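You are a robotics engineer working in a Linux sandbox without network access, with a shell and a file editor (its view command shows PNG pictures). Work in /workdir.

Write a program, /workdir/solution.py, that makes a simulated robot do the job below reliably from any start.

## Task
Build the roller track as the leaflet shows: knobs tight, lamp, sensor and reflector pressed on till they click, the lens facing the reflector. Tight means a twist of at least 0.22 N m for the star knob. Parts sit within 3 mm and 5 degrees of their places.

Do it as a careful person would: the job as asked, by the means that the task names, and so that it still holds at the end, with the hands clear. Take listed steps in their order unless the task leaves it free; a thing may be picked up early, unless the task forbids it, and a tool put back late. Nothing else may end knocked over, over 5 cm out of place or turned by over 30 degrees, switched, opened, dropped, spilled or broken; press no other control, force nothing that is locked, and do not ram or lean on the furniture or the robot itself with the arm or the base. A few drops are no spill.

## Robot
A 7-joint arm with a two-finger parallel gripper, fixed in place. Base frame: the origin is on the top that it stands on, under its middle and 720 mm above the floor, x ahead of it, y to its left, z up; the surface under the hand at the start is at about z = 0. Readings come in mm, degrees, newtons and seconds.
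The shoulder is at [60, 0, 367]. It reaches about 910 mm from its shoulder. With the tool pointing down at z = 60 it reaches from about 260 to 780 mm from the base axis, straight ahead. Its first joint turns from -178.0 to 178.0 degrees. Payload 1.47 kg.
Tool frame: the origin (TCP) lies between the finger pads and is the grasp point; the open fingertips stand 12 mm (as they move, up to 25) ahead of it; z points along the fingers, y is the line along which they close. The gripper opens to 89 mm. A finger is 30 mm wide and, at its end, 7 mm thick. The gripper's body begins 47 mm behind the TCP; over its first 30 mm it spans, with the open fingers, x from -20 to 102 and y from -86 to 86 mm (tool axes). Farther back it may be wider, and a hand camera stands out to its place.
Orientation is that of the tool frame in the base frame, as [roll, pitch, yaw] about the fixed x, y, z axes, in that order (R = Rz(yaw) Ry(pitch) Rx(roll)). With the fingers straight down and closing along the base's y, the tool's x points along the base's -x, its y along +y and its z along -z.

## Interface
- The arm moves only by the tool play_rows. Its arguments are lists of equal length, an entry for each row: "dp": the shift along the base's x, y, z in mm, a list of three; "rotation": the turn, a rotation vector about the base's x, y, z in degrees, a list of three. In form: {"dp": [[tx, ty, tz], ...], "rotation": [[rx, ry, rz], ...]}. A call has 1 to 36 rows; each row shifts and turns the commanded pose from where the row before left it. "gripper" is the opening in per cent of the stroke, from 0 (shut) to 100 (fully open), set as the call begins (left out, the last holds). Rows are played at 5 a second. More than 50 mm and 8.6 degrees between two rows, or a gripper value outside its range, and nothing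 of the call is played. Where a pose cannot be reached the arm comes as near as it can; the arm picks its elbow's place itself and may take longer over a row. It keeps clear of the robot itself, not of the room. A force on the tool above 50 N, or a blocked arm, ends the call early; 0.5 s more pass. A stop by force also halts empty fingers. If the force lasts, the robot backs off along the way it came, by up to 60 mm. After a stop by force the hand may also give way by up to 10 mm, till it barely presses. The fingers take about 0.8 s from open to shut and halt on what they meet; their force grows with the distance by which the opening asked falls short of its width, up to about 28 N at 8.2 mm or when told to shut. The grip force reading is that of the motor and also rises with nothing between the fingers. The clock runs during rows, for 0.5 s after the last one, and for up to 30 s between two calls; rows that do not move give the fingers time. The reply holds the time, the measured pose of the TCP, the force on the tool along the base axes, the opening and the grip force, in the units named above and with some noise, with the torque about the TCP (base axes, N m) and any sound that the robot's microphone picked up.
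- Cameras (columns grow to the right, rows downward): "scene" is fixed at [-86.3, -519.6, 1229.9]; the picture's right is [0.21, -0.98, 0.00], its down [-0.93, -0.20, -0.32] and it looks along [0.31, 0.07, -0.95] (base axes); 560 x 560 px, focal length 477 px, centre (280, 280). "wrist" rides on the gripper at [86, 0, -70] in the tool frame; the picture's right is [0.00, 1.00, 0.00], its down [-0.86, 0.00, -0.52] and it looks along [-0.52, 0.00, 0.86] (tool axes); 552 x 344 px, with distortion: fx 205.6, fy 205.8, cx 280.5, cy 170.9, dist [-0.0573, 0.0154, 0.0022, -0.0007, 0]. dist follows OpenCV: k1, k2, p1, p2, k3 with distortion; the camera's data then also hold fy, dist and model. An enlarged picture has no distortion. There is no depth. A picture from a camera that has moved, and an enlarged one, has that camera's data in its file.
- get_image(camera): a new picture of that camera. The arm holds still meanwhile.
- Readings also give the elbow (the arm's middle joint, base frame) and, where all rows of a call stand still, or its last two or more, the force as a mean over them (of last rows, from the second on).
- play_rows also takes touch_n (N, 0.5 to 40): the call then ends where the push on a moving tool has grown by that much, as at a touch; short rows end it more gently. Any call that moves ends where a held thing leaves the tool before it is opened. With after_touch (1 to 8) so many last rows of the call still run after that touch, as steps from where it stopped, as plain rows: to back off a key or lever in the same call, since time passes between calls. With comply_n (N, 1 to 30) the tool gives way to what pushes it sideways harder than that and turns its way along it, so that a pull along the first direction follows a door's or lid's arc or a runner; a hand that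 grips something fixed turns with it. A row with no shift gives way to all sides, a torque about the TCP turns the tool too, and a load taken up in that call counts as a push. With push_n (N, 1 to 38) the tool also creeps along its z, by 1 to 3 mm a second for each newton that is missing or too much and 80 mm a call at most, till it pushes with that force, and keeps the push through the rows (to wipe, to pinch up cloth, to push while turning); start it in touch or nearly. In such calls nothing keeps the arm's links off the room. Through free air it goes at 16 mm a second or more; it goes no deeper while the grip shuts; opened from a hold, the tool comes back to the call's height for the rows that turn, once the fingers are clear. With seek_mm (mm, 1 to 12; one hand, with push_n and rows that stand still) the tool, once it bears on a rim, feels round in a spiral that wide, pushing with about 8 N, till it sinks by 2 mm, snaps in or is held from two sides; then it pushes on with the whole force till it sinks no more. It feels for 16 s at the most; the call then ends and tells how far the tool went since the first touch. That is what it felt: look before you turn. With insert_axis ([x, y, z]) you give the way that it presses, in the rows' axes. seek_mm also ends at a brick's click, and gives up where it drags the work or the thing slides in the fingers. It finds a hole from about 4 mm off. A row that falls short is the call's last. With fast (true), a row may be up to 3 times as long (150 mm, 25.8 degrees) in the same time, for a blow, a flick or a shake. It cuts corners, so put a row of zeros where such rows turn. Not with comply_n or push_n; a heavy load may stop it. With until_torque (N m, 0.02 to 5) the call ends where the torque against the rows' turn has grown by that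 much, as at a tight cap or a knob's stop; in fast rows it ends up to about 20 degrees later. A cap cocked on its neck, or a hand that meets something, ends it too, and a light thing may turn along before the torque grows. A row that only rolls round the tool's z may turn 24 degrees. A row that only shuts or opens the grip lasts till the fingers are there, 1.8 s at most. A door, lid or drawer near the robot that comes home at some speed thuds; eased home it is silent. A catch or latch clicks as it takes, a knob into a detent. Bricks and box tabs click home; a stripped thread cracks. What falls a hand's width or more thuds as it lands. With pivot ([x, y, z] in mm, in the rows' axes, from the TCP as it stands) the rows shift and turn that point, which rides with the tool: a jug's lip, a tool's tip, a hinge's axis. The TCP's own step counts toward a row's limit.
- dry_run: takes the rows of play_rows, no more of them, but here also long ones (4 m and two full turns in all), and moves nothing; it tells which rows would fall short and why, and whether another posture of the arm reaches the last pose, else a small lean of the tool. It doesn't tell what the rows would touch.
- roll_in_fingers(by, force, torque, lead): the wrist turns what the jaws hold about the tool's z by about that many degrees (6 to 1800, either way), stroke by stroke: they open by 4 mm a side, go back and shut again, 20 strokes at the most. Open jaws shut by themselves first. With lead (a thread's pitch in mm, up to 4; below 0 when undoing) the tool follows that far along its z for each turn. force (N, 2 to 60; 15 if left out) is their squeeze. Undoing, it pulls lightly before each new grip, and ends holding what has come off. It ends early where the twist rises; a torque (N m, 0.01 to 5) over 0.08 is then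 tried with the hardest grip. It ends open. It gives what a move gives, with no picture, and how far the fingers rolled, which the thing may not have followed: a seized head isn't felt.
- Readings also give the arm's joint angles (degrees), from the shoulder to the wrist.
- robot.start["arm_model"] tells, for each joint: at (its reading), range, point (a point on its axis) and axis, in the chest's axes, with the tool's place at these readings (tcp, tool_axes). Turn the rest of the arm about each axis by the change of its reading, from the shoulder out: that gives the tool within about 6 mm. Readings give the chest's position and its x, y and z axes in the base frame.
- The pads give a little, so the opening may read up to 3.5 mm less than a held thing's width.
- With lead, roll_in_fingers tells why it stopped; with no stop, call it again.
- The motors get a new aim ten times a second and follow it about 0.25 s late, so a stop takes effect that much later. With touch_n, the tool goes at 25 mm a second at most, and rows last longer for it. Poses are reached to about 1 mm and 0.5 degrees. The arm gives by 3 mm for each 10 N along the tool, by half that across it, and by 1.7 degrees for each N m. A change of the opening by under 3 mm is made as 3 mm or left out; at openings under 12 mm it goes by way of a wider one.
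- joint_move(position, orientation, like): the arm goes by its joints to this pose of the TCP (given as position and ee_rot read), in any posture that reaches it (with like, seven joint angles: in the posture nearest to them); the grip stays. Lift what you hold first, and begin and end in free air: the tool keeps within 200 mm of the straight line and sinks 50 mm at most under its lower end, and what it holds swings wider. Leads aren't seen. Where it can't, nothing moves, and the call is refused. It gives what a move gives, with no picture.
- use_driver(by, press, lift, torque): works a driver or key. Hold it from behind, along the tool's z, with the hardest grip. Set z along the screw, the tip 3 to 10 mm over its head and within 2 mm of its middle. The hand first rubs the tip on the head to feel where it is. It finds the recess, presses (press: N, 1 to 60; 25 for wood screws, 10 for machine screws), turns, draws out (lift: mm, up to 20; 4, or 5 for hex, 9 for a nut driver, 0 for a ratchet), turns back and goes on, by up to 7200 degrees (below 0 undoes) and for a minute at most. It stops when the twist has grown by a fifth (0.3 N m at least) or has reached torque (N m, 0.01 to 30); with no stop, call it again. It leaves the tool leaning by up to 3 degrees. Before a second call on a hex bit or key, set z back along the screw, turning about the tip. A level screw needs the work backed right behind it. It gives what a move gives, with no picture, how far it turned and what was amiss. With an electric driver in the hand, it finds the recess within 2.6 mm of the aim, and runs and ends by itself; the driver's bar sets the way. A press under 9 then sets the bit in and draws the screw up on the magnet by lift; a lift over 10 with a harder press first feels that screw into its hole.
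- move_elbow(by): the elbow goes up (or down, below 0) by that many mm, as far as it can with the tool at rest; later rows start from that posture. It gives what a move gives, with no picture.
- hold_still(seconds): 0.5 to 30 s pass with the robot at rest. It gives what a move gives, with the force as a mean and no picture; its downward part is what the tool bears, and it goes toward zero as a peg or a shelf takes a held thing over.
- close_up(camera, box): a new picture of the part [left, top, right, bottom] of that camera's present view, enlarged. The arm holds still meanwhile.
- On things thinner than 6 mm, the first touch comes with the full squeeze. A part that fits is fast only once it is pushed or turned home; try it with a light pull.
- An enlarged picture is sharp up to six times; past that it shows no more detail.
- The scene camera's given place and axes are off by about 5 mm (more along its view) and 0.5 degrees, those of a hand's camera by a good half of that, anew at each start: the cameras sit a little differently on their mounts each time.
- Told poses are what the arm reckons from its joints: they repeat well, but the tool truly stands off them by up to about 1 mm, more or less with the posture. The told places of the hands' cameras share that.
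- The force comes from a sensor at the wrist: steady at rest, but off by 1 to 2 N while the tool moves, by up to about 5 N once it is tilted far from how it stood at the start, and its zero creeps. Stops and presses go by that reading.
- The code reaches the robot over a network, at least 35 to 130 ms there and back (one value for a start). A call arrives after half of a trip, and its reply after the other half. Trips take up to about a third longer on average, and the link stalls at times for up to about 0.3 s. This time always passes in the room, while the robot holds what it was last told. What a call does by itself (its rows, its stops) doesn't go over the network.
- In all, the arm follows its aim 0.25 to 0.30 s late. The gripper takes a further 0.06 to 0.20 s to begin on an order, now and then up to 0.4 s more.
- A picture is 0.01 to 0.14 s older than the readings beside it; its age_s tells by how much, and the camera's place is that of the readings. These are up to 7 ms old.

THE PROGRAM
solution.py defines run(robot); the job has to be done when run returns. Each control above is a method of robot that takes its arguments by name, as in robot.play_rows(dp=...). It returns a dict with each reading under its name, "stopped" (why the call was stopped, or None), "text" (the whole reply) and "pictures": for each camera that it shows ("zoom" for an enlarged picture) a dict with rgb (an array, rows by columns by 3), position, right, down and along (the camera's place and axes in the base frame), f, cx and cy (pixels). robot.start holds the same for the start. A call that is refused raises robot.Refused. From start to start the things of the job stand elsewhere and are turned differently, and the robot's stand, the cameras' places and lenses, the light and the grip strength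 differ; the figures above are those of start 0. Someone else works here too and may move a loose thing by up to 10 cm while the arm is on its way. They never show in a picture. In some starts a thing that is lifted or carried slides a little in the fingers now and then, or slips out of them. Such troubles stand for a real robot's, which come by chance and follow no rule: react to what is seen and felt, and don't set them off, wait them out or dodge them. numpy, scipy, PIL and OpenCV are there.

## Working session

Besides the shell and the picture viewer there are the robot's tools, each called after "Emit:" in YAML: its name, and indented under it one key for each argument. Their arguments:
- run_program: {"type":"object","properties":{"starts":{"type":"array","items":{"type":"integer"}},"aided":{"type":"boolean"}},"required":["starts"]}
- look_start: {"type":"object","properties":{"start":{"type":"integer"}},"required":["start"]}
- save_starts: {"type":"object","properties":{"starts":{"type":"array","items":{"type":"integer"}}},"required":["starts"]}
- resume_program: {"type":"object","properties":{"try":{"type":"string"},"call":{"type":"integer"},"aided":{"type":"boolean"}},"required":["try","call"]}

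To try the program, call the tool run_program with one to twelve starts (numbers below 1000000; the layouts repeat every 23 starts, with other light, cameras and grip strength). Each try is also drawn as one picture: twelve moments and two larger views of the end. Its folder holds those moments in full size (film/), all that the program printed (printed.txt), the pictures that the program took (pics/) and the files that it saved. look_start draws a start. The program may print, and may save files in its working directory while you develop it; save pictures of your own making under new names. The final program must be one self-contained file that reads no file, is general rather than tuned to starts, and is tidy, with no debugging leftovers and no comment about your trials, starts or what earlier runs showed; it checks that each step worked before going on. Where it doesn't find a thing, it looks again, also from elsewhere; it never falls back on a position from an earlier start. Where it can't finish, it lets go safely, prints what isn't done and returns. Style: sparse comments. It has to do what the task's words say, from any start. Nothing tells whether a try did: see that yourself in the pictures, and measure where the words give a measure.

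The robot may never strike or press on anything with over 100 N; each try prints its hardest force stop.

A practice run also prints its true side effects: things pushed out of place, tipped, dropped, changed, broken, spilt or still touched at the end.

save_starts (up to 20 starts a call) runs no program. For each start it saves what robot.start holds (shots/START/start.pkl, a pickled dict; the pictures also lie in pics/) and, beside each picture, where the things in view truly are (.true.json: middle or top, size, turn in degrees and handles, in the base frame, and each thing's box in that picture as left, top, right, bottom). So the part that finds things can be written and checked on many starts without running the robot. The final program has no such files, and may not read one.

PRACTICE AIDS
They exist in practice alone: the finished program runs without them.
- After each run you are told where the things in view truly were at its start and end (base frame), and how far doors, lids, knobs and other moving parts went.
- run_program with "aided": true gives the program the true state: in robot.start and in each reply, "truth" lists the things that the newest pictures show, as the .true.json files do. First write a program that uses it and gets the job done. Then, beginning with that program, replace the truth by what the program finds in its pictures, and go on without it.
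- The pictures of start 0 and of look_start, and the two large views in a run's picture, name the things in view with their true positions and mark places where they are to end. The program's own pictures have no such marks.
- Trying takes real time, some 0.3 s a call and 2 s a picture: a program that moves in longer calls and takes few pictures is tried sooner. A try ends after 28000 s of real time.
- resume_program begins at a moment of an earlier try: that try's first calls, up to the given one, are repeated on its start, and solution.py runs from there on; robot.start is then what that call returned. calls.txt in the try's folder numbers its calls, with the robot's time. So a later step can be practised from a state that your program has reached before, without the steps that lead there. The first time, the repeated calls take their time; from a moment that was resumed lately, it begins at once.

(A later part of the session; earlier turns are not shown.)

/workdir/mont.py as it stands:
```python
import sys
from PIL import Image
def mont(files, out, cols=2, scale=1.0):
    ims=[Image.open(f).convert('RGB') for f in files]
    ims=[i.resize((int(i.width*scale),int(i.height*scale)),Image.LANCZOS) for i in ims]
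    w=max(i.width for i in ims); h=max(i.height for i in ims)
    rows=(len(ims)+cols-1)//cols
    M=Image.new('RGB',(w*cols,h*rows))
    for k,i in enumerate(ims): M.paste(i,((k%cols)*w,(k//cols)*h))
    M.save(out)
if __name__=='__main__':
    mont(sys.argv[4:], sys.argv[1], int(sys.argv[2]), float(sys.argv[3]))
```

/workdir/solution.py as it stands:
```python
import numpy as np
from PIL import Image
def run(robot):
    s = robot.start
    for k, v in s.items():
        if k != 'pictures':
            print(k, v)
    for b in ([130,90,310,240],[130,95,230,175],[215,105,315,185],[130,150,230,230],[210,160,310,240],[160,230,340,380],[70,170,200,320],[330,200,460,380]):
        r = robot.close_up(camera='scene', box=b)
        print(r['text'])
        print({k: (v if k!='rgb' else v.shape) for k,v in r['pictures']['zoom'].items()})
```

View /workdir/tmp/a.png

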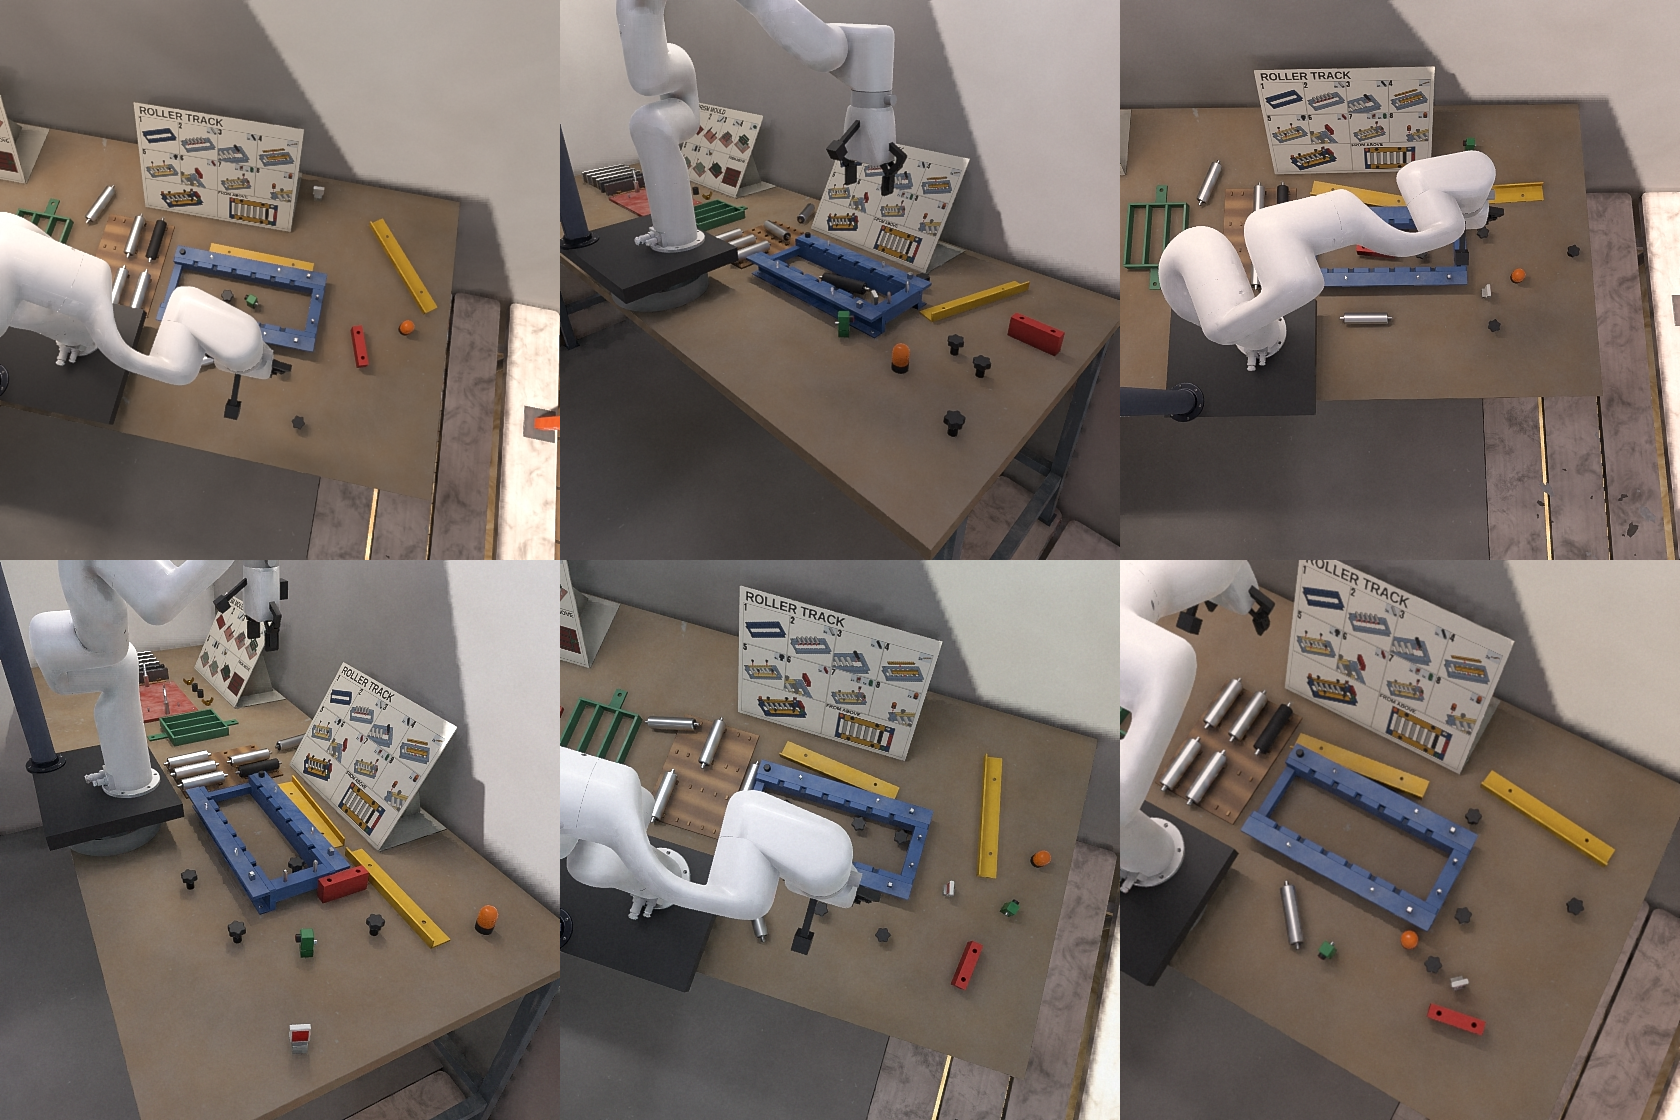

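View /workdir/tmp/b.png

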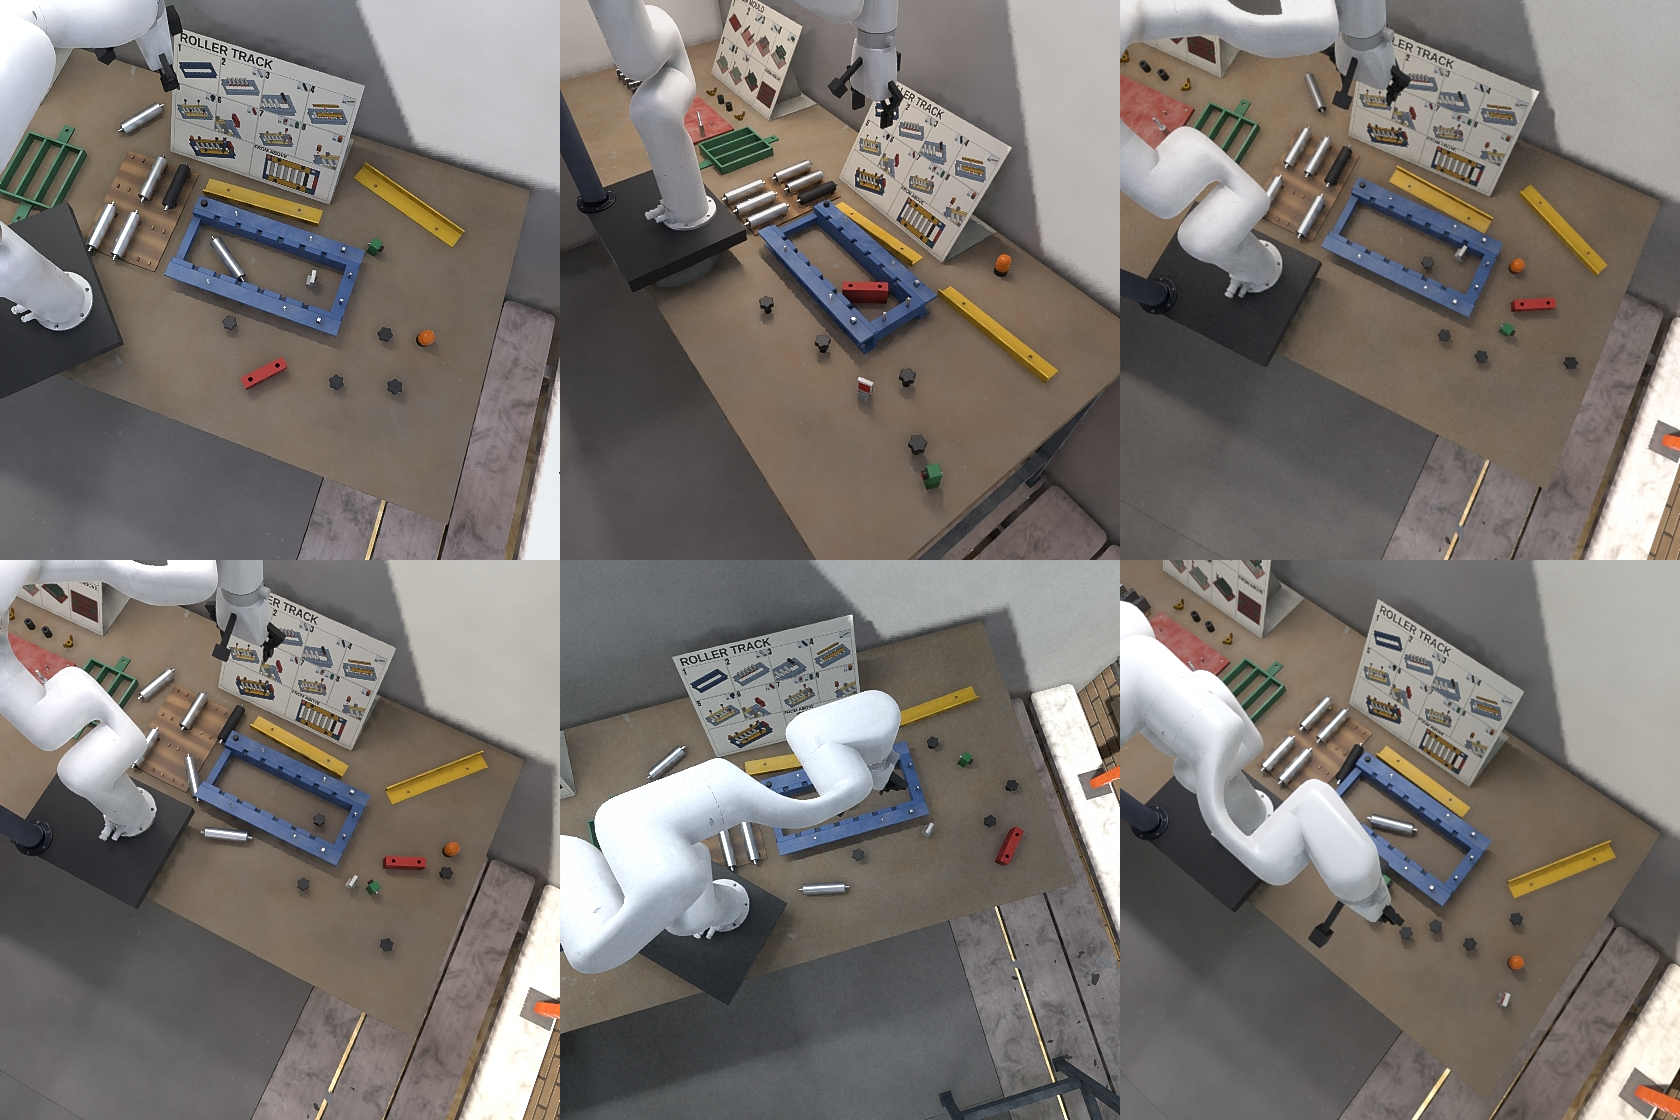

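```bash
cd /workdir; python3 - <<'EOF'
import json, numpy as np
for i in range(12):
    d={}
    for c in ('scene','wrist'):
        for t in json.load(open(f'shots/{i}/pics/000_{c}.true.json'))['things']:
            d[(t['name'],tuple(t['centre']))]=t
    print(i, len(d))
    print('   '+'; '.join(f"{t['name'].split()[-1] if 'brake' not in t['name'] else 'brake'} {[int(x) for x in t['centre']]} y{t['yaw']:.0f} r{np.hypot(t['centre'][0]-60,t['centre'][1]):.0f}"+(f" tilt{t['tilt']}" if t['tilt'] else '') for t in d.values()))
EOF
```

```text
0 16
   roller [63, -297, 15] y29 r297; roller [195, -17, 21] y-90 r136; roller [195, -79, 21] y-90 r156; roller [428, 110, 15] y74 r384; roller [351, -17, 21] y-90 r291; brake [351, -79, 21] y-90 r302; rail [356, -370, 11] y-90 r474; rail [422, -752, 11] y-142 r835; stop [171, -669, 23] y-72 r678; knob [233, -309, 18] y-79 r354; knob [-42, -552, 18] y148 r561; knob [66, -405, 18] y-145 r405; knob [76, -483, 18] y144 r483; sensor [232, -375, 25] y-17 r413; reflector [579, -490, 27] y94 r714; lamp [244, -781, 26] y-93 r802
1 16
   roller [245, 95, 21] y-90 r208; roller [245, 33, 21] y-90 r188; roller [245, -29, 21] y-90 r187; roller [552, 85, 15] y-59 r499; roller [386, 31, 21] y171 r327; brake [297, -320, 15] y15 r398; rail [422, -253, 11] y-94 r442; rail [466, -578, 11] y-18 r706; stop [398, -744, 23] y178 r817; knob [428, -454, 18] y48 r584; knob [260, -648, 18] y-145 r678; knob [236, -717, 18] y39 r738; knob [81, -757, 18] y-48 r757; sensor [160, -450, 25] y-138 r461; reflector [257, -446, 27] y55 r488; lamp [151, -600, 26] y85 r607
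2 16
   roller [272, -78, 15] y-87 r226; roller [245, 33, 21] y-90 r188; roller [102, -248, 15] y179 r252; roller [472, 168, 15] y70 r445; roller [401, 33, 21] y-90 r343; brake [401, -29, 21] y-90 r342; rail [429, -247, 11] y-101 r444; rail [430, -579, 11] y93 r687; stop [278, -276, 23] y174 r352; knob [267, -786, 18] y-71 r813; knob [268, -391, 18] y137 r443; knob [320, -554, 18] y-137 r612; knob [76, -571, 18] y-134 r571; sensor [566, -528, 25] y0 r731; reflector [163, -557, 27] y2 r566; lamp [204, -640, 26] y17 r656
3 16
   roller [245, 195, 21] y-90 r269; roller [245, 133, 21] y-90 r228; roller [245, 71, 21] y-90 r198; roller [562, 176, 15] y97 r532; roller [401, 133, 21] y-90 r366; brake [401, 71, 21] y-90 r348; rail [434, -146, 11] y86 r401; rail [452, -465, 11] y-90 r608; stop [364, -418, 23] y-91 r517; knob [360, -535, 18] y27 r613; knob [306, -330, 18] y165 r412; knob [98, -275, 18] y-34 r278; knob [130, -444, 18] y-159 r449; sensor [227, -522, 25] y68 r548; reflector [134, -675, 27] y-22 r679; lamp [550, -613, 26] y-151 r785
4 16
   roller [245, 95, 21] y-90 r208; roller [58, -196, 15] y-55 r196; roller [324, -83, 15] y90 r277 tilt79; roller [420, 142, 20] y4 r387 tilt58; roller [401, 33, 21] y-90 r343; brake [287, -222, 15] y-25 r318; rail [428, -272, 11] y-96 r458; rail [431, -637, 11] y-169 r737; stop [86, -664, 23] y82 r665; knob [106, -332, 18] y27 r335; knob [93, -475, 18] y107 r476; knob [312, -453, 18] y-113 r518; knob [314, -354, 18] y-129 r436; sensor [231, -725, 25] y-108 r745; reflector [232, -588, 27] y-170 r613; lamp [360, -766, 26] y22 r823
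5 16
   roller [245, 95, 21] y-90 r208; roller [245, 33, 21] y-90 r188; roller [89, -263, 15] y131 r265; roller [401, 95, 21] y-90 r354; roller [401, 33, 21] y-90 r343; brake [401, -29, 21] y-90 r342; rail [420, -223, 11] y-84 r423; rail [500, -607, 11] y-97 r750; stop [68, -621, 23] y-170 r621; knob [424, -479, 18] y-6 r602; knob [240, -549, 18] y-53 r578; knob [134, -541, 18] y170 r546; knob [355, -726, 18] y155 r784; sensor [63, -358, 25] y84 r358; reflector [127, -597, 27] y-47 r601; lamp [152, -482, 26] y-64 r491
6 16
   roller [177, 170, 21] y-45 r206; roller [221, 126, 21] y-45 r204; roller [414, -28, 15] y10 r355; roller [365, 412, 15] y-79 r513; roller [331, 236, 21] y-45 r359; brake [375, 192, 21] y-45 r369; rail [550, 75, 11] y-42 r496; rail [863, -80, 11] y116 r807; stop [381, -305, 23] y92 r443; knob [358, -172, 18] y-160 r344; knob [514, -387, 18] y129 r597; knob [623, -448, 18] y-120 r719; knob [658, -340, 18] y-38 r688; sensor [734, -149, 25] y-149 r690; reflector [567, -158, 27] y53 r531; lamp [736, -384, 26] y-143 r777
7 16
   roller [245, 95, 21] y-90 r208; roller [245, 33, 21] y-90 r188; roller [245, -29, 21] y-90 r187; roller [401, 95, 21] y-90 r354; roller [401, 33, 21] y-90 r343; brake [401, -29, 21] y-90 r342; rail [440, -229, 11] y-84 r444; rail [449, -622, 11] y-88 r734; stop [283, -388, 23] y52 r448; knob [90, -289, 18] y6 r291; knob [139, -720, 18] y147 r724; knob [215, -607, 18] y34 r626; knob [129, -445, 18] y37 r450; sensor [121, -774, 25] y66 r776; reflector [134, -579, 27] y-62 r584; lamp [594, -513, 26] y135 r740
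8 16
   roller [245, 95, 21] y-90 r208; roller [570, 132, 15] y-42 r527; roller [245, -29, 21] y-90 r187; roller [401, 95, 21] y-90 r354; roller [401, 33, 21] y-90 r343; brake [401, -29, 21] y-90 r342; rail [439, -311, 11] y86 r490; rail [507, -633, 11] y-114 r775; stop [283, -637, 23] y29 r675; knob [190, -773, 18] y175 r784; knob [116, -472, 18] y-134 r475; knob [109, -573, 18] y106 r575; knob [264, -356, 18] y-5 r410; sensor [196, -603, 25] y168 r618; reflector [324, -421, 27] y-7 r497; lamp [356, -562, 26] y12 r635
9 16
   roller [245, 95, 21] y-90 r208; roller [133, -216, 15] y20 r228; roller [230, -63, 21] y-50 r181 tilt9; roller [431, 171, 15] y72 r409; roller [401, 33, 21] y-90 r343; brake [418, -76, 15] y-90 r366 tilt56; rail [447, -271, 11] y-94 r472; rail [534, -645, 11] y139 r800; stop [271, -656, 23] y-155 r689; knob [294, -760, 18] y113 r795; knob [105, -452, 18] y145 r454; knob [274, -414, 18] y-32 r466; knob [63, -697, 18] y129 r697; sensor [177, -610, 25] y-29 r621; reflector [164, -560, 27] y173 r570; lamp [359, -749, 26] y132 r806
10 16
   roller [216, -188, 15] y-147 r244; roller [185, 91, 21] y-45 r155; roller [229, 47, 21] y-45 r175; roller [305, 358, 15] y72 r434; roller [295, 201, 21] y-45 r309; brake [339, 157, 21] y-45 r320; rail [487, 49, 11] y-51 r430; rail [797, -197, 11] y-40 r763; stop [552, -565, 23] y92 r749; knob [587, -489, 18] y146 r719; knob [336, -224, 18] y-98 r355; knob [704, -497, 18] y-113 r813; knob [707, -254, 18] y160 r695; sensor [707, -355, 25] y173 r738; reflector [486, -356, 27] y178 r555; lamp [449, -126, 26] y0 r409
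11 16
   roller [245, 95, 21] y-90 r208; roller [245, 33, 21] y-90 r188; roller [278, -273, 15] y-157 r349; roller [401, 95, 21] y-90 r354; roller [401, 33, 21] y-90 r343; brake [343, -76, 18] y103 r293 tilt42; rail [427, -260, 11] y-91 r450; rail [451, -688, 11] y150 r791; stop [74, -348, 23] y165 r348; knob [151, -610, 18] y74 r617; knob [134, -520, 18] y164 r525; knob [268, -664, 18] y-163 r696; knob [78, -474, 18] y-179 r474; sensor [144, -357, 25] y-179 r367; reflector [97, -747, 27] y-167 r748; lamp [183, -721, 26] y125 r731
```

View /workdir/runs/002_start0/film.png

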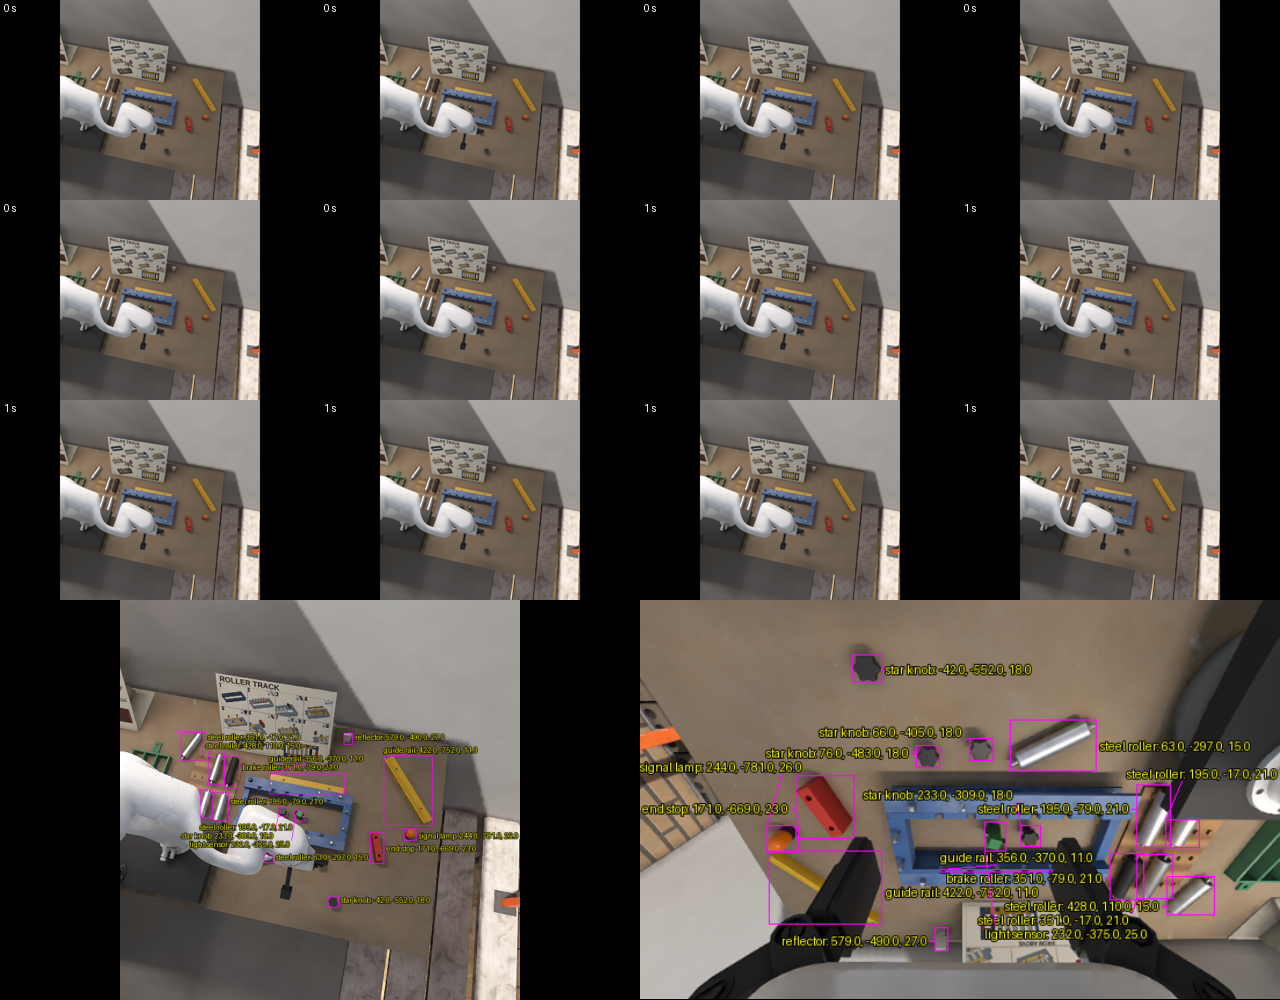

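```bash
cd /workdir; cat > base.py <<'EOF'
import numpy as np, time, pickle
from scipy.spatial.transform import Rotation as Rot
def Rz(a): return Rot.from_euler('z',a,degrees=True).as_matrix()
def down(yaw, tilt=0):
    return Rz(yaw) @ np.diag([1.,-1,-1]) @ Rot.from_euler('y',tilt,degrees=True).as_matrix()
class A:
    def __init__(s, robot):
        s.robot=robot; s.r=robot.start; s.shots=[]
    @property
    def p(s): return np.array(s.r['position'],float)
    @property
    def R(s): return Rot.from_euler('xyz',s.r['ee_rot'],degrees=True).as_matrix()
    def show(s, tag=''):
        r=s.r
        print(tag, 't',r['t'], r['position'], r['ee_rot'], 'F',r['contact_force'],'T',r['torque'],'w',r['grip_width'],r['gripper_force'], 'q',r['joint angles'], r['stopped'], list(r.get('pictures',{})))
    def go(s,p,R=None,step=40,astep=8,**kw):
        R=s.R if R is None else R
        dp=np.array(p,float)-s.p; rv=Rot.from_matrix(R@s.R.T).as_rotvec(degrees=True)
        n=max(1,int(np.ceil(max(np.linalg.norm(dp)/step,np.linalg.norm(rv)/astep))))
        t=time.time()
        s.r=s.robot.play_rows(dp=[(dp/n).tolist()]*n,rotation=[(rv/n).tolist()]*n,**kw)
        s.show(f'go {np.round(p,1)} n{n} {time.time()-t:.1f}s')
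        return s.r
    def pic(s,box=None,cam='wrist'):
        t=time.time()
        r=s.robot.get_image(camera=cam) if box is None else s.robot.close_up(camera=cam,box=box)
        p=dict(r['pictures'][cam if box is None else 'zoom']); p['tcp']=s.p; p['R']=s.R; p['box']=box; p['cam']=cam; p['truth']=r.get('truth')
        s.shots.append(p); print('pic',len(s.shots)-1,box,p['rgb'].shape,p['f'],p['cx'],p['cy'],f'{time.time()-t:.1f}s')
        return r
    def save(s):
        pickle.dump(s.shots,open('shots.pkl','wb'))
EOF
cat base.py > solution.py; cat >> solution.py <<'EOF'
def run(robot):
    a=A(robot); a.show()
    a.go([300,-300,300],down(180))
    print(a.r['text']); print(a.r.keys())
    r=a.pic(); print(r['text'], r.keys())
    r=a.pic([176,72,376,272]); print(r['text'], r.keys())
    for y in (-150,-300,-450):
        a.go([270,y,130],down(180))
        a.pic()
        a.pic([146,20,416,200])
    a.go([270,-450,130],down(100))
    a.pic(); a.pic([146,20,416,200])
    a.go([270,-300,130],down(90))
    a.pic(); a.pic([146,20,416,200])
    a.go([270,-150,130],down(90))
    a.pic(); a.pic([146,20,416,200])
    a.go([270,-300,130],down(0))
    a.pic(); a.pic([146,20,416,200])
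    a.pic(cam='scene')
    print(robot.dry_run(dp=[[0,300,0],[0,0,-100]],rotation=[[0,0,0]]*2))
    a.save()
EOF
```

```text
(no output)
```

Emit:
run_program:
  starts: [7]
  aided: true

```text
start 7: the program ran to its end; ended at 16 s after 26 calls; force stops 0; side effects: none; picture: runs/003_start7/film.png
truly, at the start (base frame, mm): steel roller middle [245.0, 95.0, 21.0], turned -90.0 degrees; steel roller middle [245.0, 33.0, 21.0], turned -90.0 degrees; steel roller middle [245.0, -29.0, 21.0], turned -90.0 degrees; steel roller middle [401.0, 95.0, 21.0], turned -90.0 degrees; steel roller middle [401.0, 33.0, 21.0], turned -90.0 degrees; brake roller middle [401.0, -29.0, 21.0], turned -90.0 degrees; guide rail middle [440.0, -229.0, 11.0], turned -84.0 degrees; guide rail middle [449.0, -622.0, 11.0], turned -88.0 degrees; end stop middle [283.0, -388.0, 23.0], turned 52.0 degrees; star knob middle [90.0, -289.0, 18.0], turned 6.0 degrees; star knob middle [139.0, -720.0, 18.0], turned 147.0 degrees; star knob middle [215.0, -607.0, 18.0], turned 34.0 degrees; star knob middle [129.0, -445.0, 18.0], turned 37.0 degrees; light sensor middle [121.0, -774.0, 25.0], turned 66.0 degrees; reflector middle [134.0, -579.0, 27.0], turned -62.0 degrees; signal lamp middle [594.0, -513.0, 26.0], turned 135.0 degrees
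truly, at the end (base frame, mm): steel roller middle [245.0, 95.0, 21.0], turned -90.0 degrees; steel roller middle [245.0, 33.0, 21.0], turned -90.0 degrees; steel roller middle [245.0, -29.0, 21.0], turned -90.0 degrees; steel roller middle [401.0, 95.0, 21.0], turned -90.0 degrees; brake roller middle [401.0, -29.0, 21.0], turned -90.0 degrees; guide rail middle [440.0, -229.0, 11.0], turned -84.0 degrees; guide rail middle [449.0, -622.0, 11.0], turned -88.0 degrees; end stop middle [283.0, -388.0, 23.0], turned 52.0 degrees; star knob middle [90.0, -289.0, 18.0], turned 6.0 degrees; star knob middle [139.0, -720.0, 18.0], turned 147.0 degrees; star knob middle [215.0, -607.0, 18.0], turned 34.0 degrees; star knob middle [129.0, -445.0, 18.0], turned 37.0 degrees; light sensor middle [121.0, -774.0, 25.0], turned 66.0 degrees; reflector middle [134.0, -579.0, 27.0], turned -62.0 degrees; signal lamp middle [594.0, -513.0, 26.0], turned 135.0 degrees; leaflet middle [597.0, -202.0, 133.0], turned -90.0 degrees
 (1 is at the shoulder); short by 297.0 mm and 0.0 degrees; another posture of the arm reaches the last pose)', 'would fall short': 'row 1, 2 (row 1: joint 7 at its end (1 is at the shoulder); short by 297.0 mm and 0.0 degrees; another posture of the arm reaches the last pose)', 'truth': [{'name': 'steel roller', 'centre': [245.0, 95.0, 21.0], 'size': [30.0, 134.0, 30.0], 'yaw': -90.0, 'tilt': 0, 'foot_top_z': [6.0, 36.0]}, {'name': 'steel roller', 'centre': [245.0, 33.0, 21.0], 'size': [30.0, 134.0, 30.0], 'yaw': -90.0, 'tilt': 0, 'foot_top_z': [6.0, 36.0]}, {'name': 'steel roller', 'centre': [245.0, -29.0, 21.0], 'size': [30.0, 134.0, 30.0], 'yaw': -90.0, 'tilt': 0, 'foot_top_z': [6.0, 36.0]}, {'name': 'steel roller', 'centre': [401.0, 95.0, 21.0], 'size':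 [30.0, 134.0, 30.0], 'yaw': -90.0, 'tilt': 0, 'foot_top_z': [6.0, 36.0]}, {'name': 'brake roller', 'centre': [401.0, -29.0, 21.0], 'size': [30.0, 134.0, 30.0], 'yaw': -90.0, 'tilt': 0, 'foot_top_z': [6.0, 36.0]}, {'name': 'guide rail', 'centre': [440.0, -229.0, 11.0], 'size': [290.0, 44.0, 22.0], 'yaw': -84.0, 'tilt': 0, 'foot_top_z': [0.0, 22.0]}, {'name': 'guide rail', 'centre': [449.0, -622.0, 11.0], 'size': [290.0, 44.0, 22.0], 'yaw': -88.0, 'tilt': 0, 'foot_top_z': [0.0, 22.0]}, {'name': 'end stop', 'centre': [283.0, -388.0, 23.0], 'size': [24.0, 100.0, 45.0], 'yaw': 52.0, 'tilt': 0, 'foot_top_z': [0.0, 45.0]}, {'name': 'star knob', 'centre': [90.0, -289.0, 18.0], 'size': [34.0, 30.0, 35.0], 'yaw': 6.0, 'tilt': 0, 'foot_top_z': [0.0, 35.0]}, {'name': 'star knob', 'centre': [139.0, -720.0, 18.0], 'size': [34.0, 30.0, 35.0], 'yaw': 147.0, 'tilt': 0, 'foot_top_z': [0.0, 35.0]}, {'name': 'star knob', 'centre': [215.0, -607.0, 18.0], 'size': [34.0, 30.0, 35.0], 'yaw': 34.0, 'tilt': 0, 'foot_top_z': [0.0, 35.0]}, {'name': 'star knob', 'centre': [129.0, -445.0, 18.0], 'size': [34.0, 30.0, 35.0], 'yaw': 37.0, 'tilt': 0, 'foot_top_z': [0.0, 35.0]}, {'name': 'light sensor', 'centre': [121.0, -774.0, 25.0], 'size': [22.0, 37.0, 50.0], 'yaw': 66.0, 'tilt': 0, 'foot_top_z': [0.0, 50.0]}, {'name': 'reflector', 'centre': [134.0, -579.0, 27.0], 'size': [30.0, 22.0, 54.0], 'yaw': -62.0, 'tilt': 0, 'foot_top_z': [0.0, 54.0]}, {'name': 'signal lamp', 'centre': [594.0, -513.0, 26.0], 'size': [32.0, 32.0, 51.0], 'yaw': 135.0, 'tilt': 0, 'foot_top_z': [0.0, 51.0]}, {'name': 'leaflet', 'centre': [597.0, -202.0, 133.0], 'size': [420.0, 193.0, 265.0], 'yaw': -90.0, 'tilt': 0, 'foot_top_z': [0.0, 265.0]}], 'pictures': {}}
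```

```bash
cd /workdir; ls runs; ls runs/*start7 runs/*start7/pics; cat runs/*start7/printed.txt | cut -c1-900
```

```text
002_start0
003_start7
runs/003_start7:
calls.txt
film
film.png
pics
printed.txt
shots.pkl
solution.py

runs/003_start7/pics:
000_scene.json
000_scene.png
000_wrist.json
000_wrist.png
002_wrist.json
002_wrist.png
003_zoom.json
003_zoom.png
005_wrist.json
005_wrist.png
006_zoom.json
006_zoom.png
009_wrist.json
009_wrist.png
010_zoom.json
010_zoom.png
012_wrist.json
012_wrist.png
013_zoom.json
013_zoom.png
015_wrist.json
015_wrist.png
016_zoom.json
016_zoom.png
019_wrist.json
019_wrist.png
020_zoom.json
020_zoom.png
022_wrist.json
022_wrist.png
023_zoom.json
023_zoom.png
025_wrist.json
025_wrist.png
026_zoom.json
026_zoom.png
027_scene.json
027_scene.png
 t 0.0 [453.6, -181.3, 309.0] [180.0, 0.1, -179.9] F [0.0, 0.0, 0.0] T [0.0, 0.0, 0.0] w 88.8 0.0 q [-41.6, -6.0, 16.4, 126.4, 2.0, 59.3, 153.6] None ['scene', 'wrist']
go [ 300 -300  300] n5 0.6s t 1.6 [299.5, -300.2, 300.3] [179.9, 0.2, -179.9] F [-0.9, -0.3, -0.4] T [0.03, -0.14, -0.01] w 88.8 0.0 q [-51.5, -14.7, 0.0, 136.8, 0.2, 57.8, 128.3] None []
t: 1.6
position: [299.5, -300.2, 300.3]
ee_rot: [179.9, 0.2, -179.9]
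contact_force: [-0.9, -0.3, -0.4]
torque: [0.03, -0.14, -0.01]
grip_width: 88.8
gripper_force: 0.0
joint angles: [-51.5, -14.7, 0.0, 136.8, 0.2, 57.8, 128.3]
elbow: [45.1, 18.0, 664.2]
joints allow a turn about the tool's z of: [50.0, -350.0]
chest position: [0.1, 0.1, 366.9]
chest axes: [[1.0, 0.0, 0.0], [0.0, 1.0, 0.0], [0.0, 0.0, 1.0]]
dict_keys(['stopped', 'text', 't', 'position', 'ee_rot', 'contact_force', 'torque', 'grip_width', 'gripper_force', 'joint angles', 'elbow', "joints allow a turn about the tool's z of", 'chest position', 'chest axes', 'truth', 'pictures'])
pic 0 None (344, 552, 3) 205.6 280.5 170.9 0.6s
taken dict_keys(['stopped', 'text', 'taken', 'truth', 'pictures'])
pic 1 [176, 72, 376, 272] (347, 552, 3) 347.8 283.6 172.1 0.4s
1.69 times; it has an f, cx and cy of its own dict_keys(['stopped', 'text', '1.69 times; it has an f, cx and cy of its own', 'truth', 'pictures'])
go [ 270 -150  130] n6 0.7s t 3.5 [270.9, -149.9, 129.8] [-179.9, -0.2, 180.0] F [0.2, -0.1, 0.0] T [0.01, 0.01, -0.01] w 88.8 0.1 q [-43.3, -14.0, 9.8, 171.4, 5.7, 22.6, 140.9] None []
pic 2 None (344, 552, 3) 205.6 280.5 170.9 0.5s
pic 3 [146, 20, 416, 200] (347, 552, 3) 378.1 274.3 292.2 0.4s
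go [ 270 -300  130] n4 0.8s t 5.9 [270.5, -299.4, 129.5] [180.0, -0.1, 180.0] F [-0.2, 0.1, 0.0] T [-0.02, -0.02, 0.0] w 88.8 0.1 q [-53.9, 4.6, -0.9, 150.5, -0.1, 24.9, 125.2] None []
pic 4 None (344, 552, 3) 205.6 280.5 170.9 0.6s
pic 5 [146, 20, 416, 200] (347, 552, 3) 378.1 274.3 292.2 0.4s
go [ 270 -450  130] n4 0.6s t 7.4 [269.5, -450.4, 129.8] [179.8, -0.2, 180.0] F [-0.2, 0.0, -0.2] T [-0.01, -0.03, 0.0] w 88.8 0.0 q [-62.3, 23.3, -2.7, 122.3, 1.8, 34.7, 113.7] None []
pic 6 None (344, 552, 3) 205.6 280.5 170.9 0.4s
pic 7 [146, 20, 416, 200] (347, 552, 3) 378.1 274.3 292.2 0.4s
go [ 270 -450  130] n11 1.1s t 10.3 [269.3, -449.7, 130.3] [-179.8, 0.2, 100.0] F [0.5, -0.3, -0.1] T [0.05, 0.08, -0.01] w 88.8 0.0 q [-27.5, 29.1, -38.1, 121.6, 28.6, 38.2, 175.1] None []
pic 8 None (344, 552, 3) 205.6 280.5 170.9 0.8s
pic 9 [146, 20, 416, 200] (347, 552, 3) 378.1 274.3 292.2 0.4s
go [ 270 -300  130] n4 1.0s t 12.6 [270.2, -300.9, 129.4] [179.9, 0.2, 90.1] F [-0.2, 0.2, 0.0] T [-0.05, -0.03, 0.0] w 88.8 0.1 q [29.2, 33.8, -78.6, 146.1, 55.9, 41.1, 174.8] None []
pic 10 None (344, 552, 3) 205.6 280.5 170.9 0.9s
pic 11 [146, 20, 416, 200] (347, 552, 3) 378.1 274.3 292.2 0.4s
go [ 270 -150  130] n4 0.7s t 14.4 [270.2, -175.3, 129.9] [-179.8, -0.1, 90.1] F [-0.1, 0.2, -0.2] T [-0.02, -0.04, 0.0] w 88.8 0.1 q [66.3, 91.6, -92.3, 160.7, 88.1, 92.3, 175.5] None []
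pic 12 None (344, 552, 3) 205.6 280.5 170.9 0.5s
pic 13 [146, 20, 416, 200] (347, 552, 3) 378.1 274.3 292.2 0.4s
go [ 270 -300  130] n12 0.4s t 15.4 [270.2, -177.2, 129.4] [-179.8, -0.2, 90.1] F [0.0, 0.0, -0.4] T [-0.01, 0.0, 0.0] w 88.8 0.1 q [65.7, 90.9, -92.2, 160.4, 88.0, 91.8, 175.2] None []
pic 14 None (344, 552, 3) 205.6 280.5 170.9 0.5s
pic 15 [146, 20, 416, 200] (347, 552, 3) 378.1 274.3 292.2 0.4s
pic 16 None (560, 560, 3) 497.5 280.0 280.0 0.4s
{'stopped': None, 'text': 'would fall short: row 1, 2 (row 1: joint 7 at its end (1 is at the shoulder); short by 297.0 mm and 0.0 degrees; another posture of the arm reaches the last pose)', 'would fall short': 'row 1, 2 (row 1: joint 7 at its end (1 is at the shoulder); short by 297.0 mm and 0.0 degrees; another posture of the arm reaches the last pose)', 'truth': [{'name': 'steel roller', 'centre': [245.0, 95.0, 21.0], 'size': [30.0, 134.0, 30.0], 'yaw': -90.0, 'tilt': 0, 'foot_top_z': [6.0, 36.0]}, {'name': 'steel roller', 'centre': [245.0, 33.0, 21.0], 'size': [30.0, 134.0, 30.0], 'yaw': -90.0, 'tilt': 0, 'foot_top_z': [6.0, 36.0]}, {'name': 'steel roller', 'centre': [245.0, -29.0, 21.0], 'size': [30.0, 134.0, 30.0], 'yaw': -90.0, 'tilt': 0, 'foot_top_z': [6.0, 36.0]}, {'name': 'steel roller', 'centre': [401.0, 95.0, 21.0], 'size': [30.0, 134.0, 30.0], 'yaw': -90.0, 'tilt': 0, 'foot
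```

```bash
cd /workdir; P=runs/003_start7/pics; python3 mont.py tmp/a.png 3 1 $P/002_wrist.png $P/003_zoom.png $P/005_wrist.png $P/006_zoom.png $P/009_wrist.png $P/010_zoom.png $P/012_wrist.png $P/013_zoom.png $P/015_wrist.png $P/016_zoom.png $P/019_wrist.png $P/020_zoom.png; cat runs/003_start7/calls.txt | cut -c1-200 | head -12; cat $P/003_zoom.json $P/002_wrist.json
```

```text
1 1.6 s play_rows
2 1.7 s get_image
3 1.7 s close_up
4 3.5 s play_rows
5 3.6 s get_image
6 3.6 s close_up
7 5.9 s play_rows
8 5.9 s get_image
9 6.0 s close_up
10 7.4 s play_rows
11 7.4 s get_image
12 7.5 s close_up
{"position": [213.0, -299.4, 370.4], "right": [-0.0008, 1.0, 0.0035], "down": [0.8546, -0.0012, 0.5193], "along": [0.5193, 0.0034, -0.8546], "f": 347.8, "cx": 283.6, "cy": 172.1, "age_s": 0.073}{"position": [213.0, -299.6, 370.4], "right": [-0.0008, 1.0, 0.0039], "down": [0.8545, -0.0013, 0.5195], "along": [0.5195, 0.0037, -0.8545], "f": 205.6, "cx": 280.5, "cy": 170.9, "fy": 205.8, "dist": [-0.0573, 0.0154, 0.0022, -0.0007, 0], "model": "radial", "age_s": 0.066}
```

View /workdir/tmp/a.png

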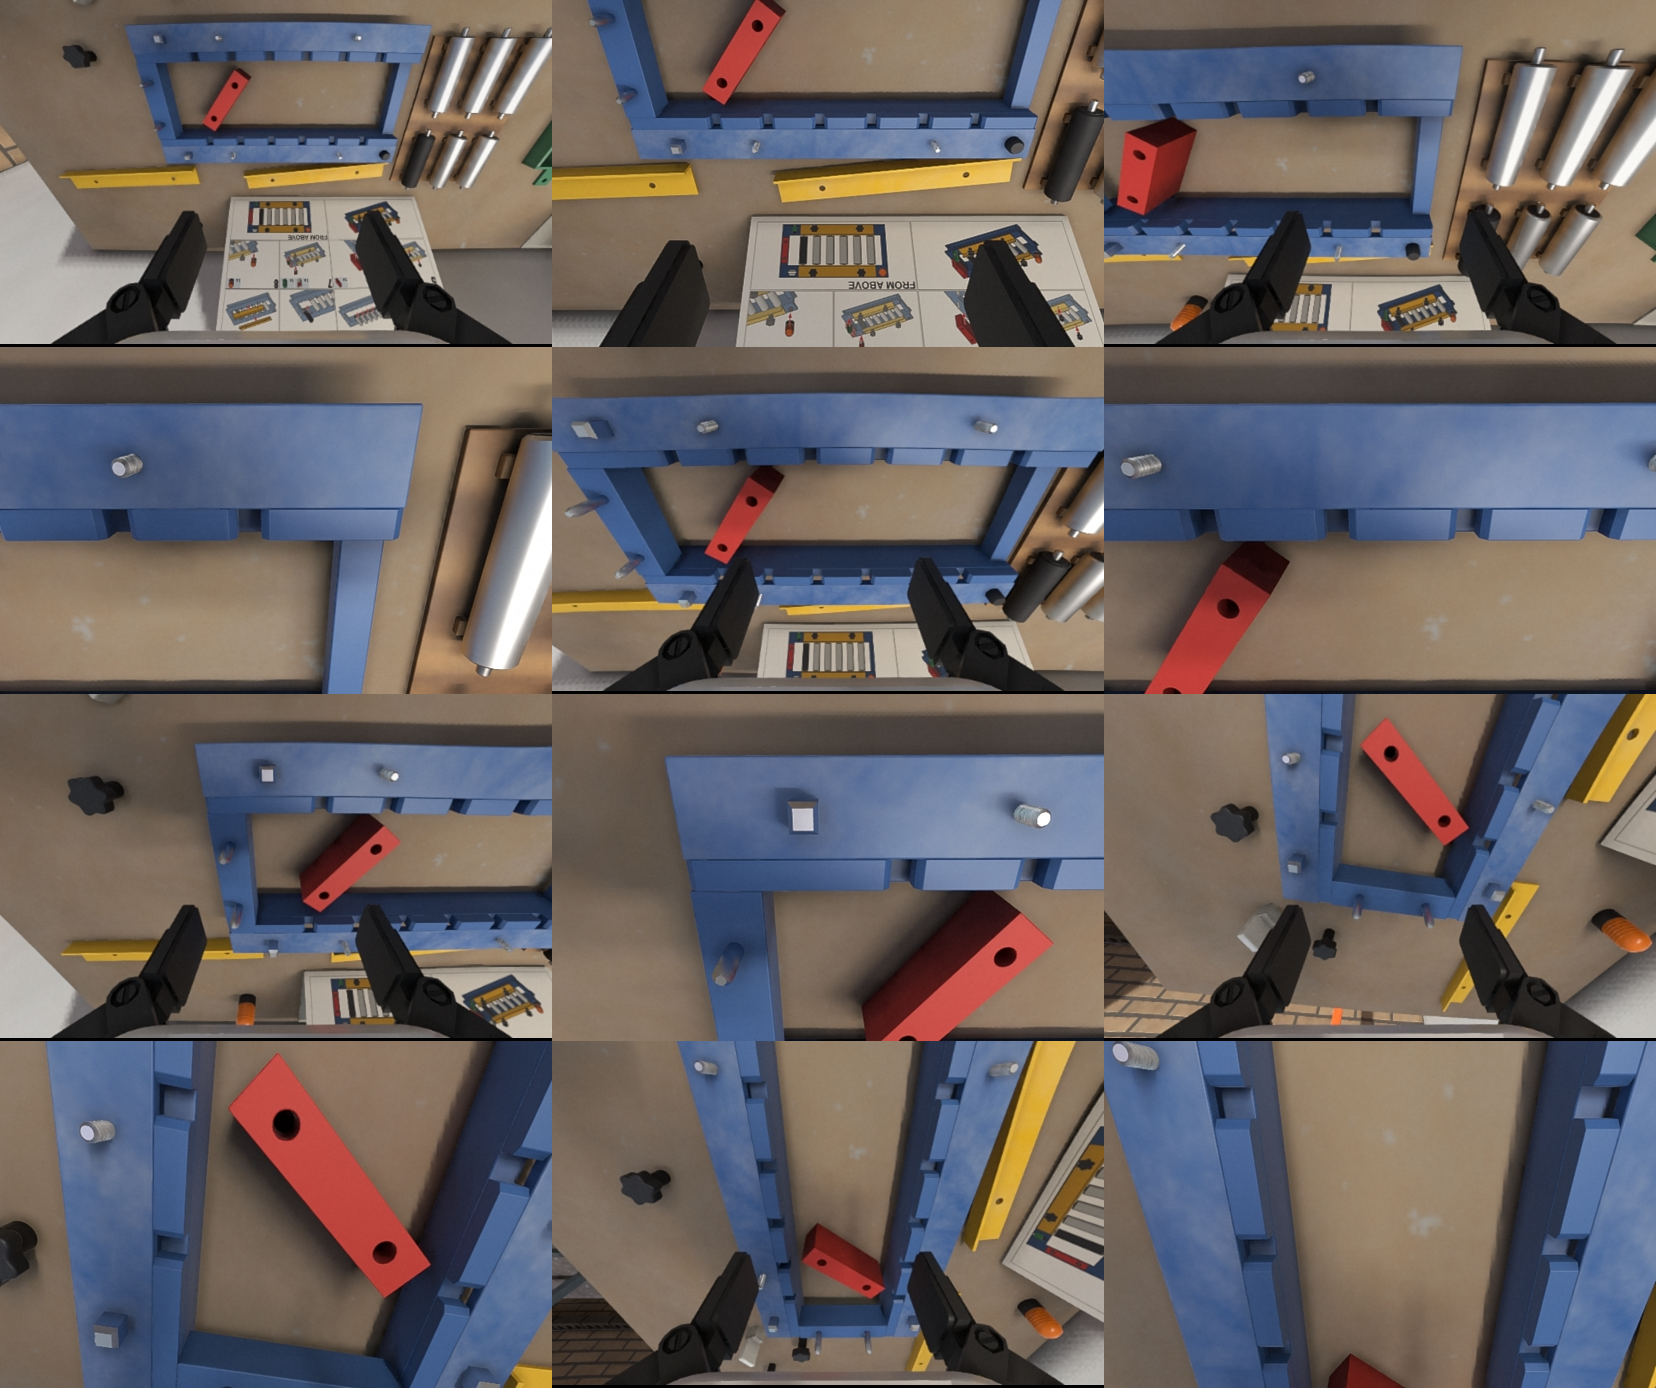

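```bash
cd /workdir; cat > k.py <<'EOF'
import pickle, numpy as np
from scipy.spatial.transform import Rotation as Rot
np.set_printoptions(precision=2,suppress=True,linewidth=150)
for i in (0,3,6):
    s=pickle.load(open(f'shots/{i}/start.pkl','rb'))
    m=s['arm_model']
    P=np.array(m['point']);Ax=np.array(m['axis']);q=np.array(m['at'])
    # go to zero config
    T=np.eye(4)
    for k in range(7):
        a=Ax[k]/np.linalg.norm(Ax[k])
        print(k, T[:3,:3]@P[k]+T[:3,3], T[:3,:3]@a)
        R=Rot.from_rotvec(-np.radians(q[k])*a).as_matrix()
        M=np.eye(4);M[:3,:3]=R;M[:3,3]=P[k]-R@P[k]
        T=T@M
    print(T[:3,:3]@m['tcp']+T[:3,3]); print(T[:3,:3]@np.array(m['tool_axes']).T, m['range'])
# plate corners
def ray(p,u,v):
    return np.array(p['along'])+np.array(p['right'])*(u-p['cx'])/p['f']+np.array(p['down'])*(v-p['cy'])/p['f']
def tri(obs):
    A=np.zeros((3,3));b=np.zeros(3)
    for i,u,v in obs:
        p=pickle.load(open(f'shots/{i}/start.pkl','rb'))['pictures']['scene']
        d=ray(p,u,v);d/=np.linalg.norm(d);M=np.eye(3)-np.outer(d,d);A+=M;b+=M@p['position']
    return np.linalg.solve(A,b)
print(tri([(1,177,237),(7,186,231),(8,202,263),(9,194,251)]))
print(tri([(1,67,305),(7,71,285),(8,149,364),(9,138,348)]))
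EOF
python3 k.py
```

```text
0 [60.  0.  0.] [0. 0. 1.]
1 [60.  0.  0.] [0. 1. 0.]
2 [ 60.06   0.03 293.01] [0. 0. 1.]
3 [112.49   0.01 293.05] [ 0.  1. -0.]
4 [ 35.06   0.03 635.61] [0. 0. 1.]
5 [ 35.06   0.03 635.61] [0. 1. 0.]
6 [-40.97   0.02 732.62] [ 0. -0.  1.]
[-40.94   0.02 882.32]
[[-1. -0.  0.]
 [ 0. -1. -0.]
 [ 0. -0.  1.]] [[-175.0, 175.0], [-116.0, 118.0], [-175.0, 175.0], [-3.0, 181.0], [-175.0, 175.0], [-95.0, 178.0], [-175.0, 175.0]]
0 [60.  0.  0.] [0. 0. 1.]
1 [60.  0.  0.] [-0.  1.  0.]
2 [ 59.99   0.   293.01] [0. 0. 1.]
3 [112.54   0.03 292.97] [ 0.  1. -0.]
4 [ 35.02   0.05 635.41] [0. 0. 1.]
5 [ 35.02   0.05 635.41] [-0.  1. -0.]
6 [-41.01   0.15 732.35] [0. 0. 1.]
[-41.     0.19 882.15]
[[-1.  0.  0.]
 [-0. -1.  0.]
 [ 0.  0.  1.]] [[-175.0, 175.0], [-116.0, 118.0], [-175.0, 175.0], [-3.0, 181.0], [-175.0, 175.0], [-95.0, 178.0], [-175.0, 175.0]]
0 [60.  0.  0.] [0. 0. 1.]
1 [60.  0.  0.] [0. 1. 0.]
2 [ 59.98  -0.02 292.99] [-0.  0.  1.]
3 [112.47  -0.02 293.02] [ 0.  1. -0.]
4 [ 35.     0.01 635.59] [0. 0. 1.]
5 [ 35.     0.01 635.59] [ 0.  1. -0.]
6 [-40.98  -0.01 732.52] [0. 0. 1.]
[-40.97  -0.07 882.33]
[[-1. -0.  0.]
 [ 0. -1.  0.]
 [ 0.  0.  1.]] [[-175.0, 175.0], [-116.0, 118.0], [-175.0, 175.0], [-3.0, 181.0], [-175.0, 175.0], [-95.0, 178.0], [-175.0, 175.0]]
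[ 131.55 -147.81  129.2 ]
[-127.93 -128.07   74.75]
```

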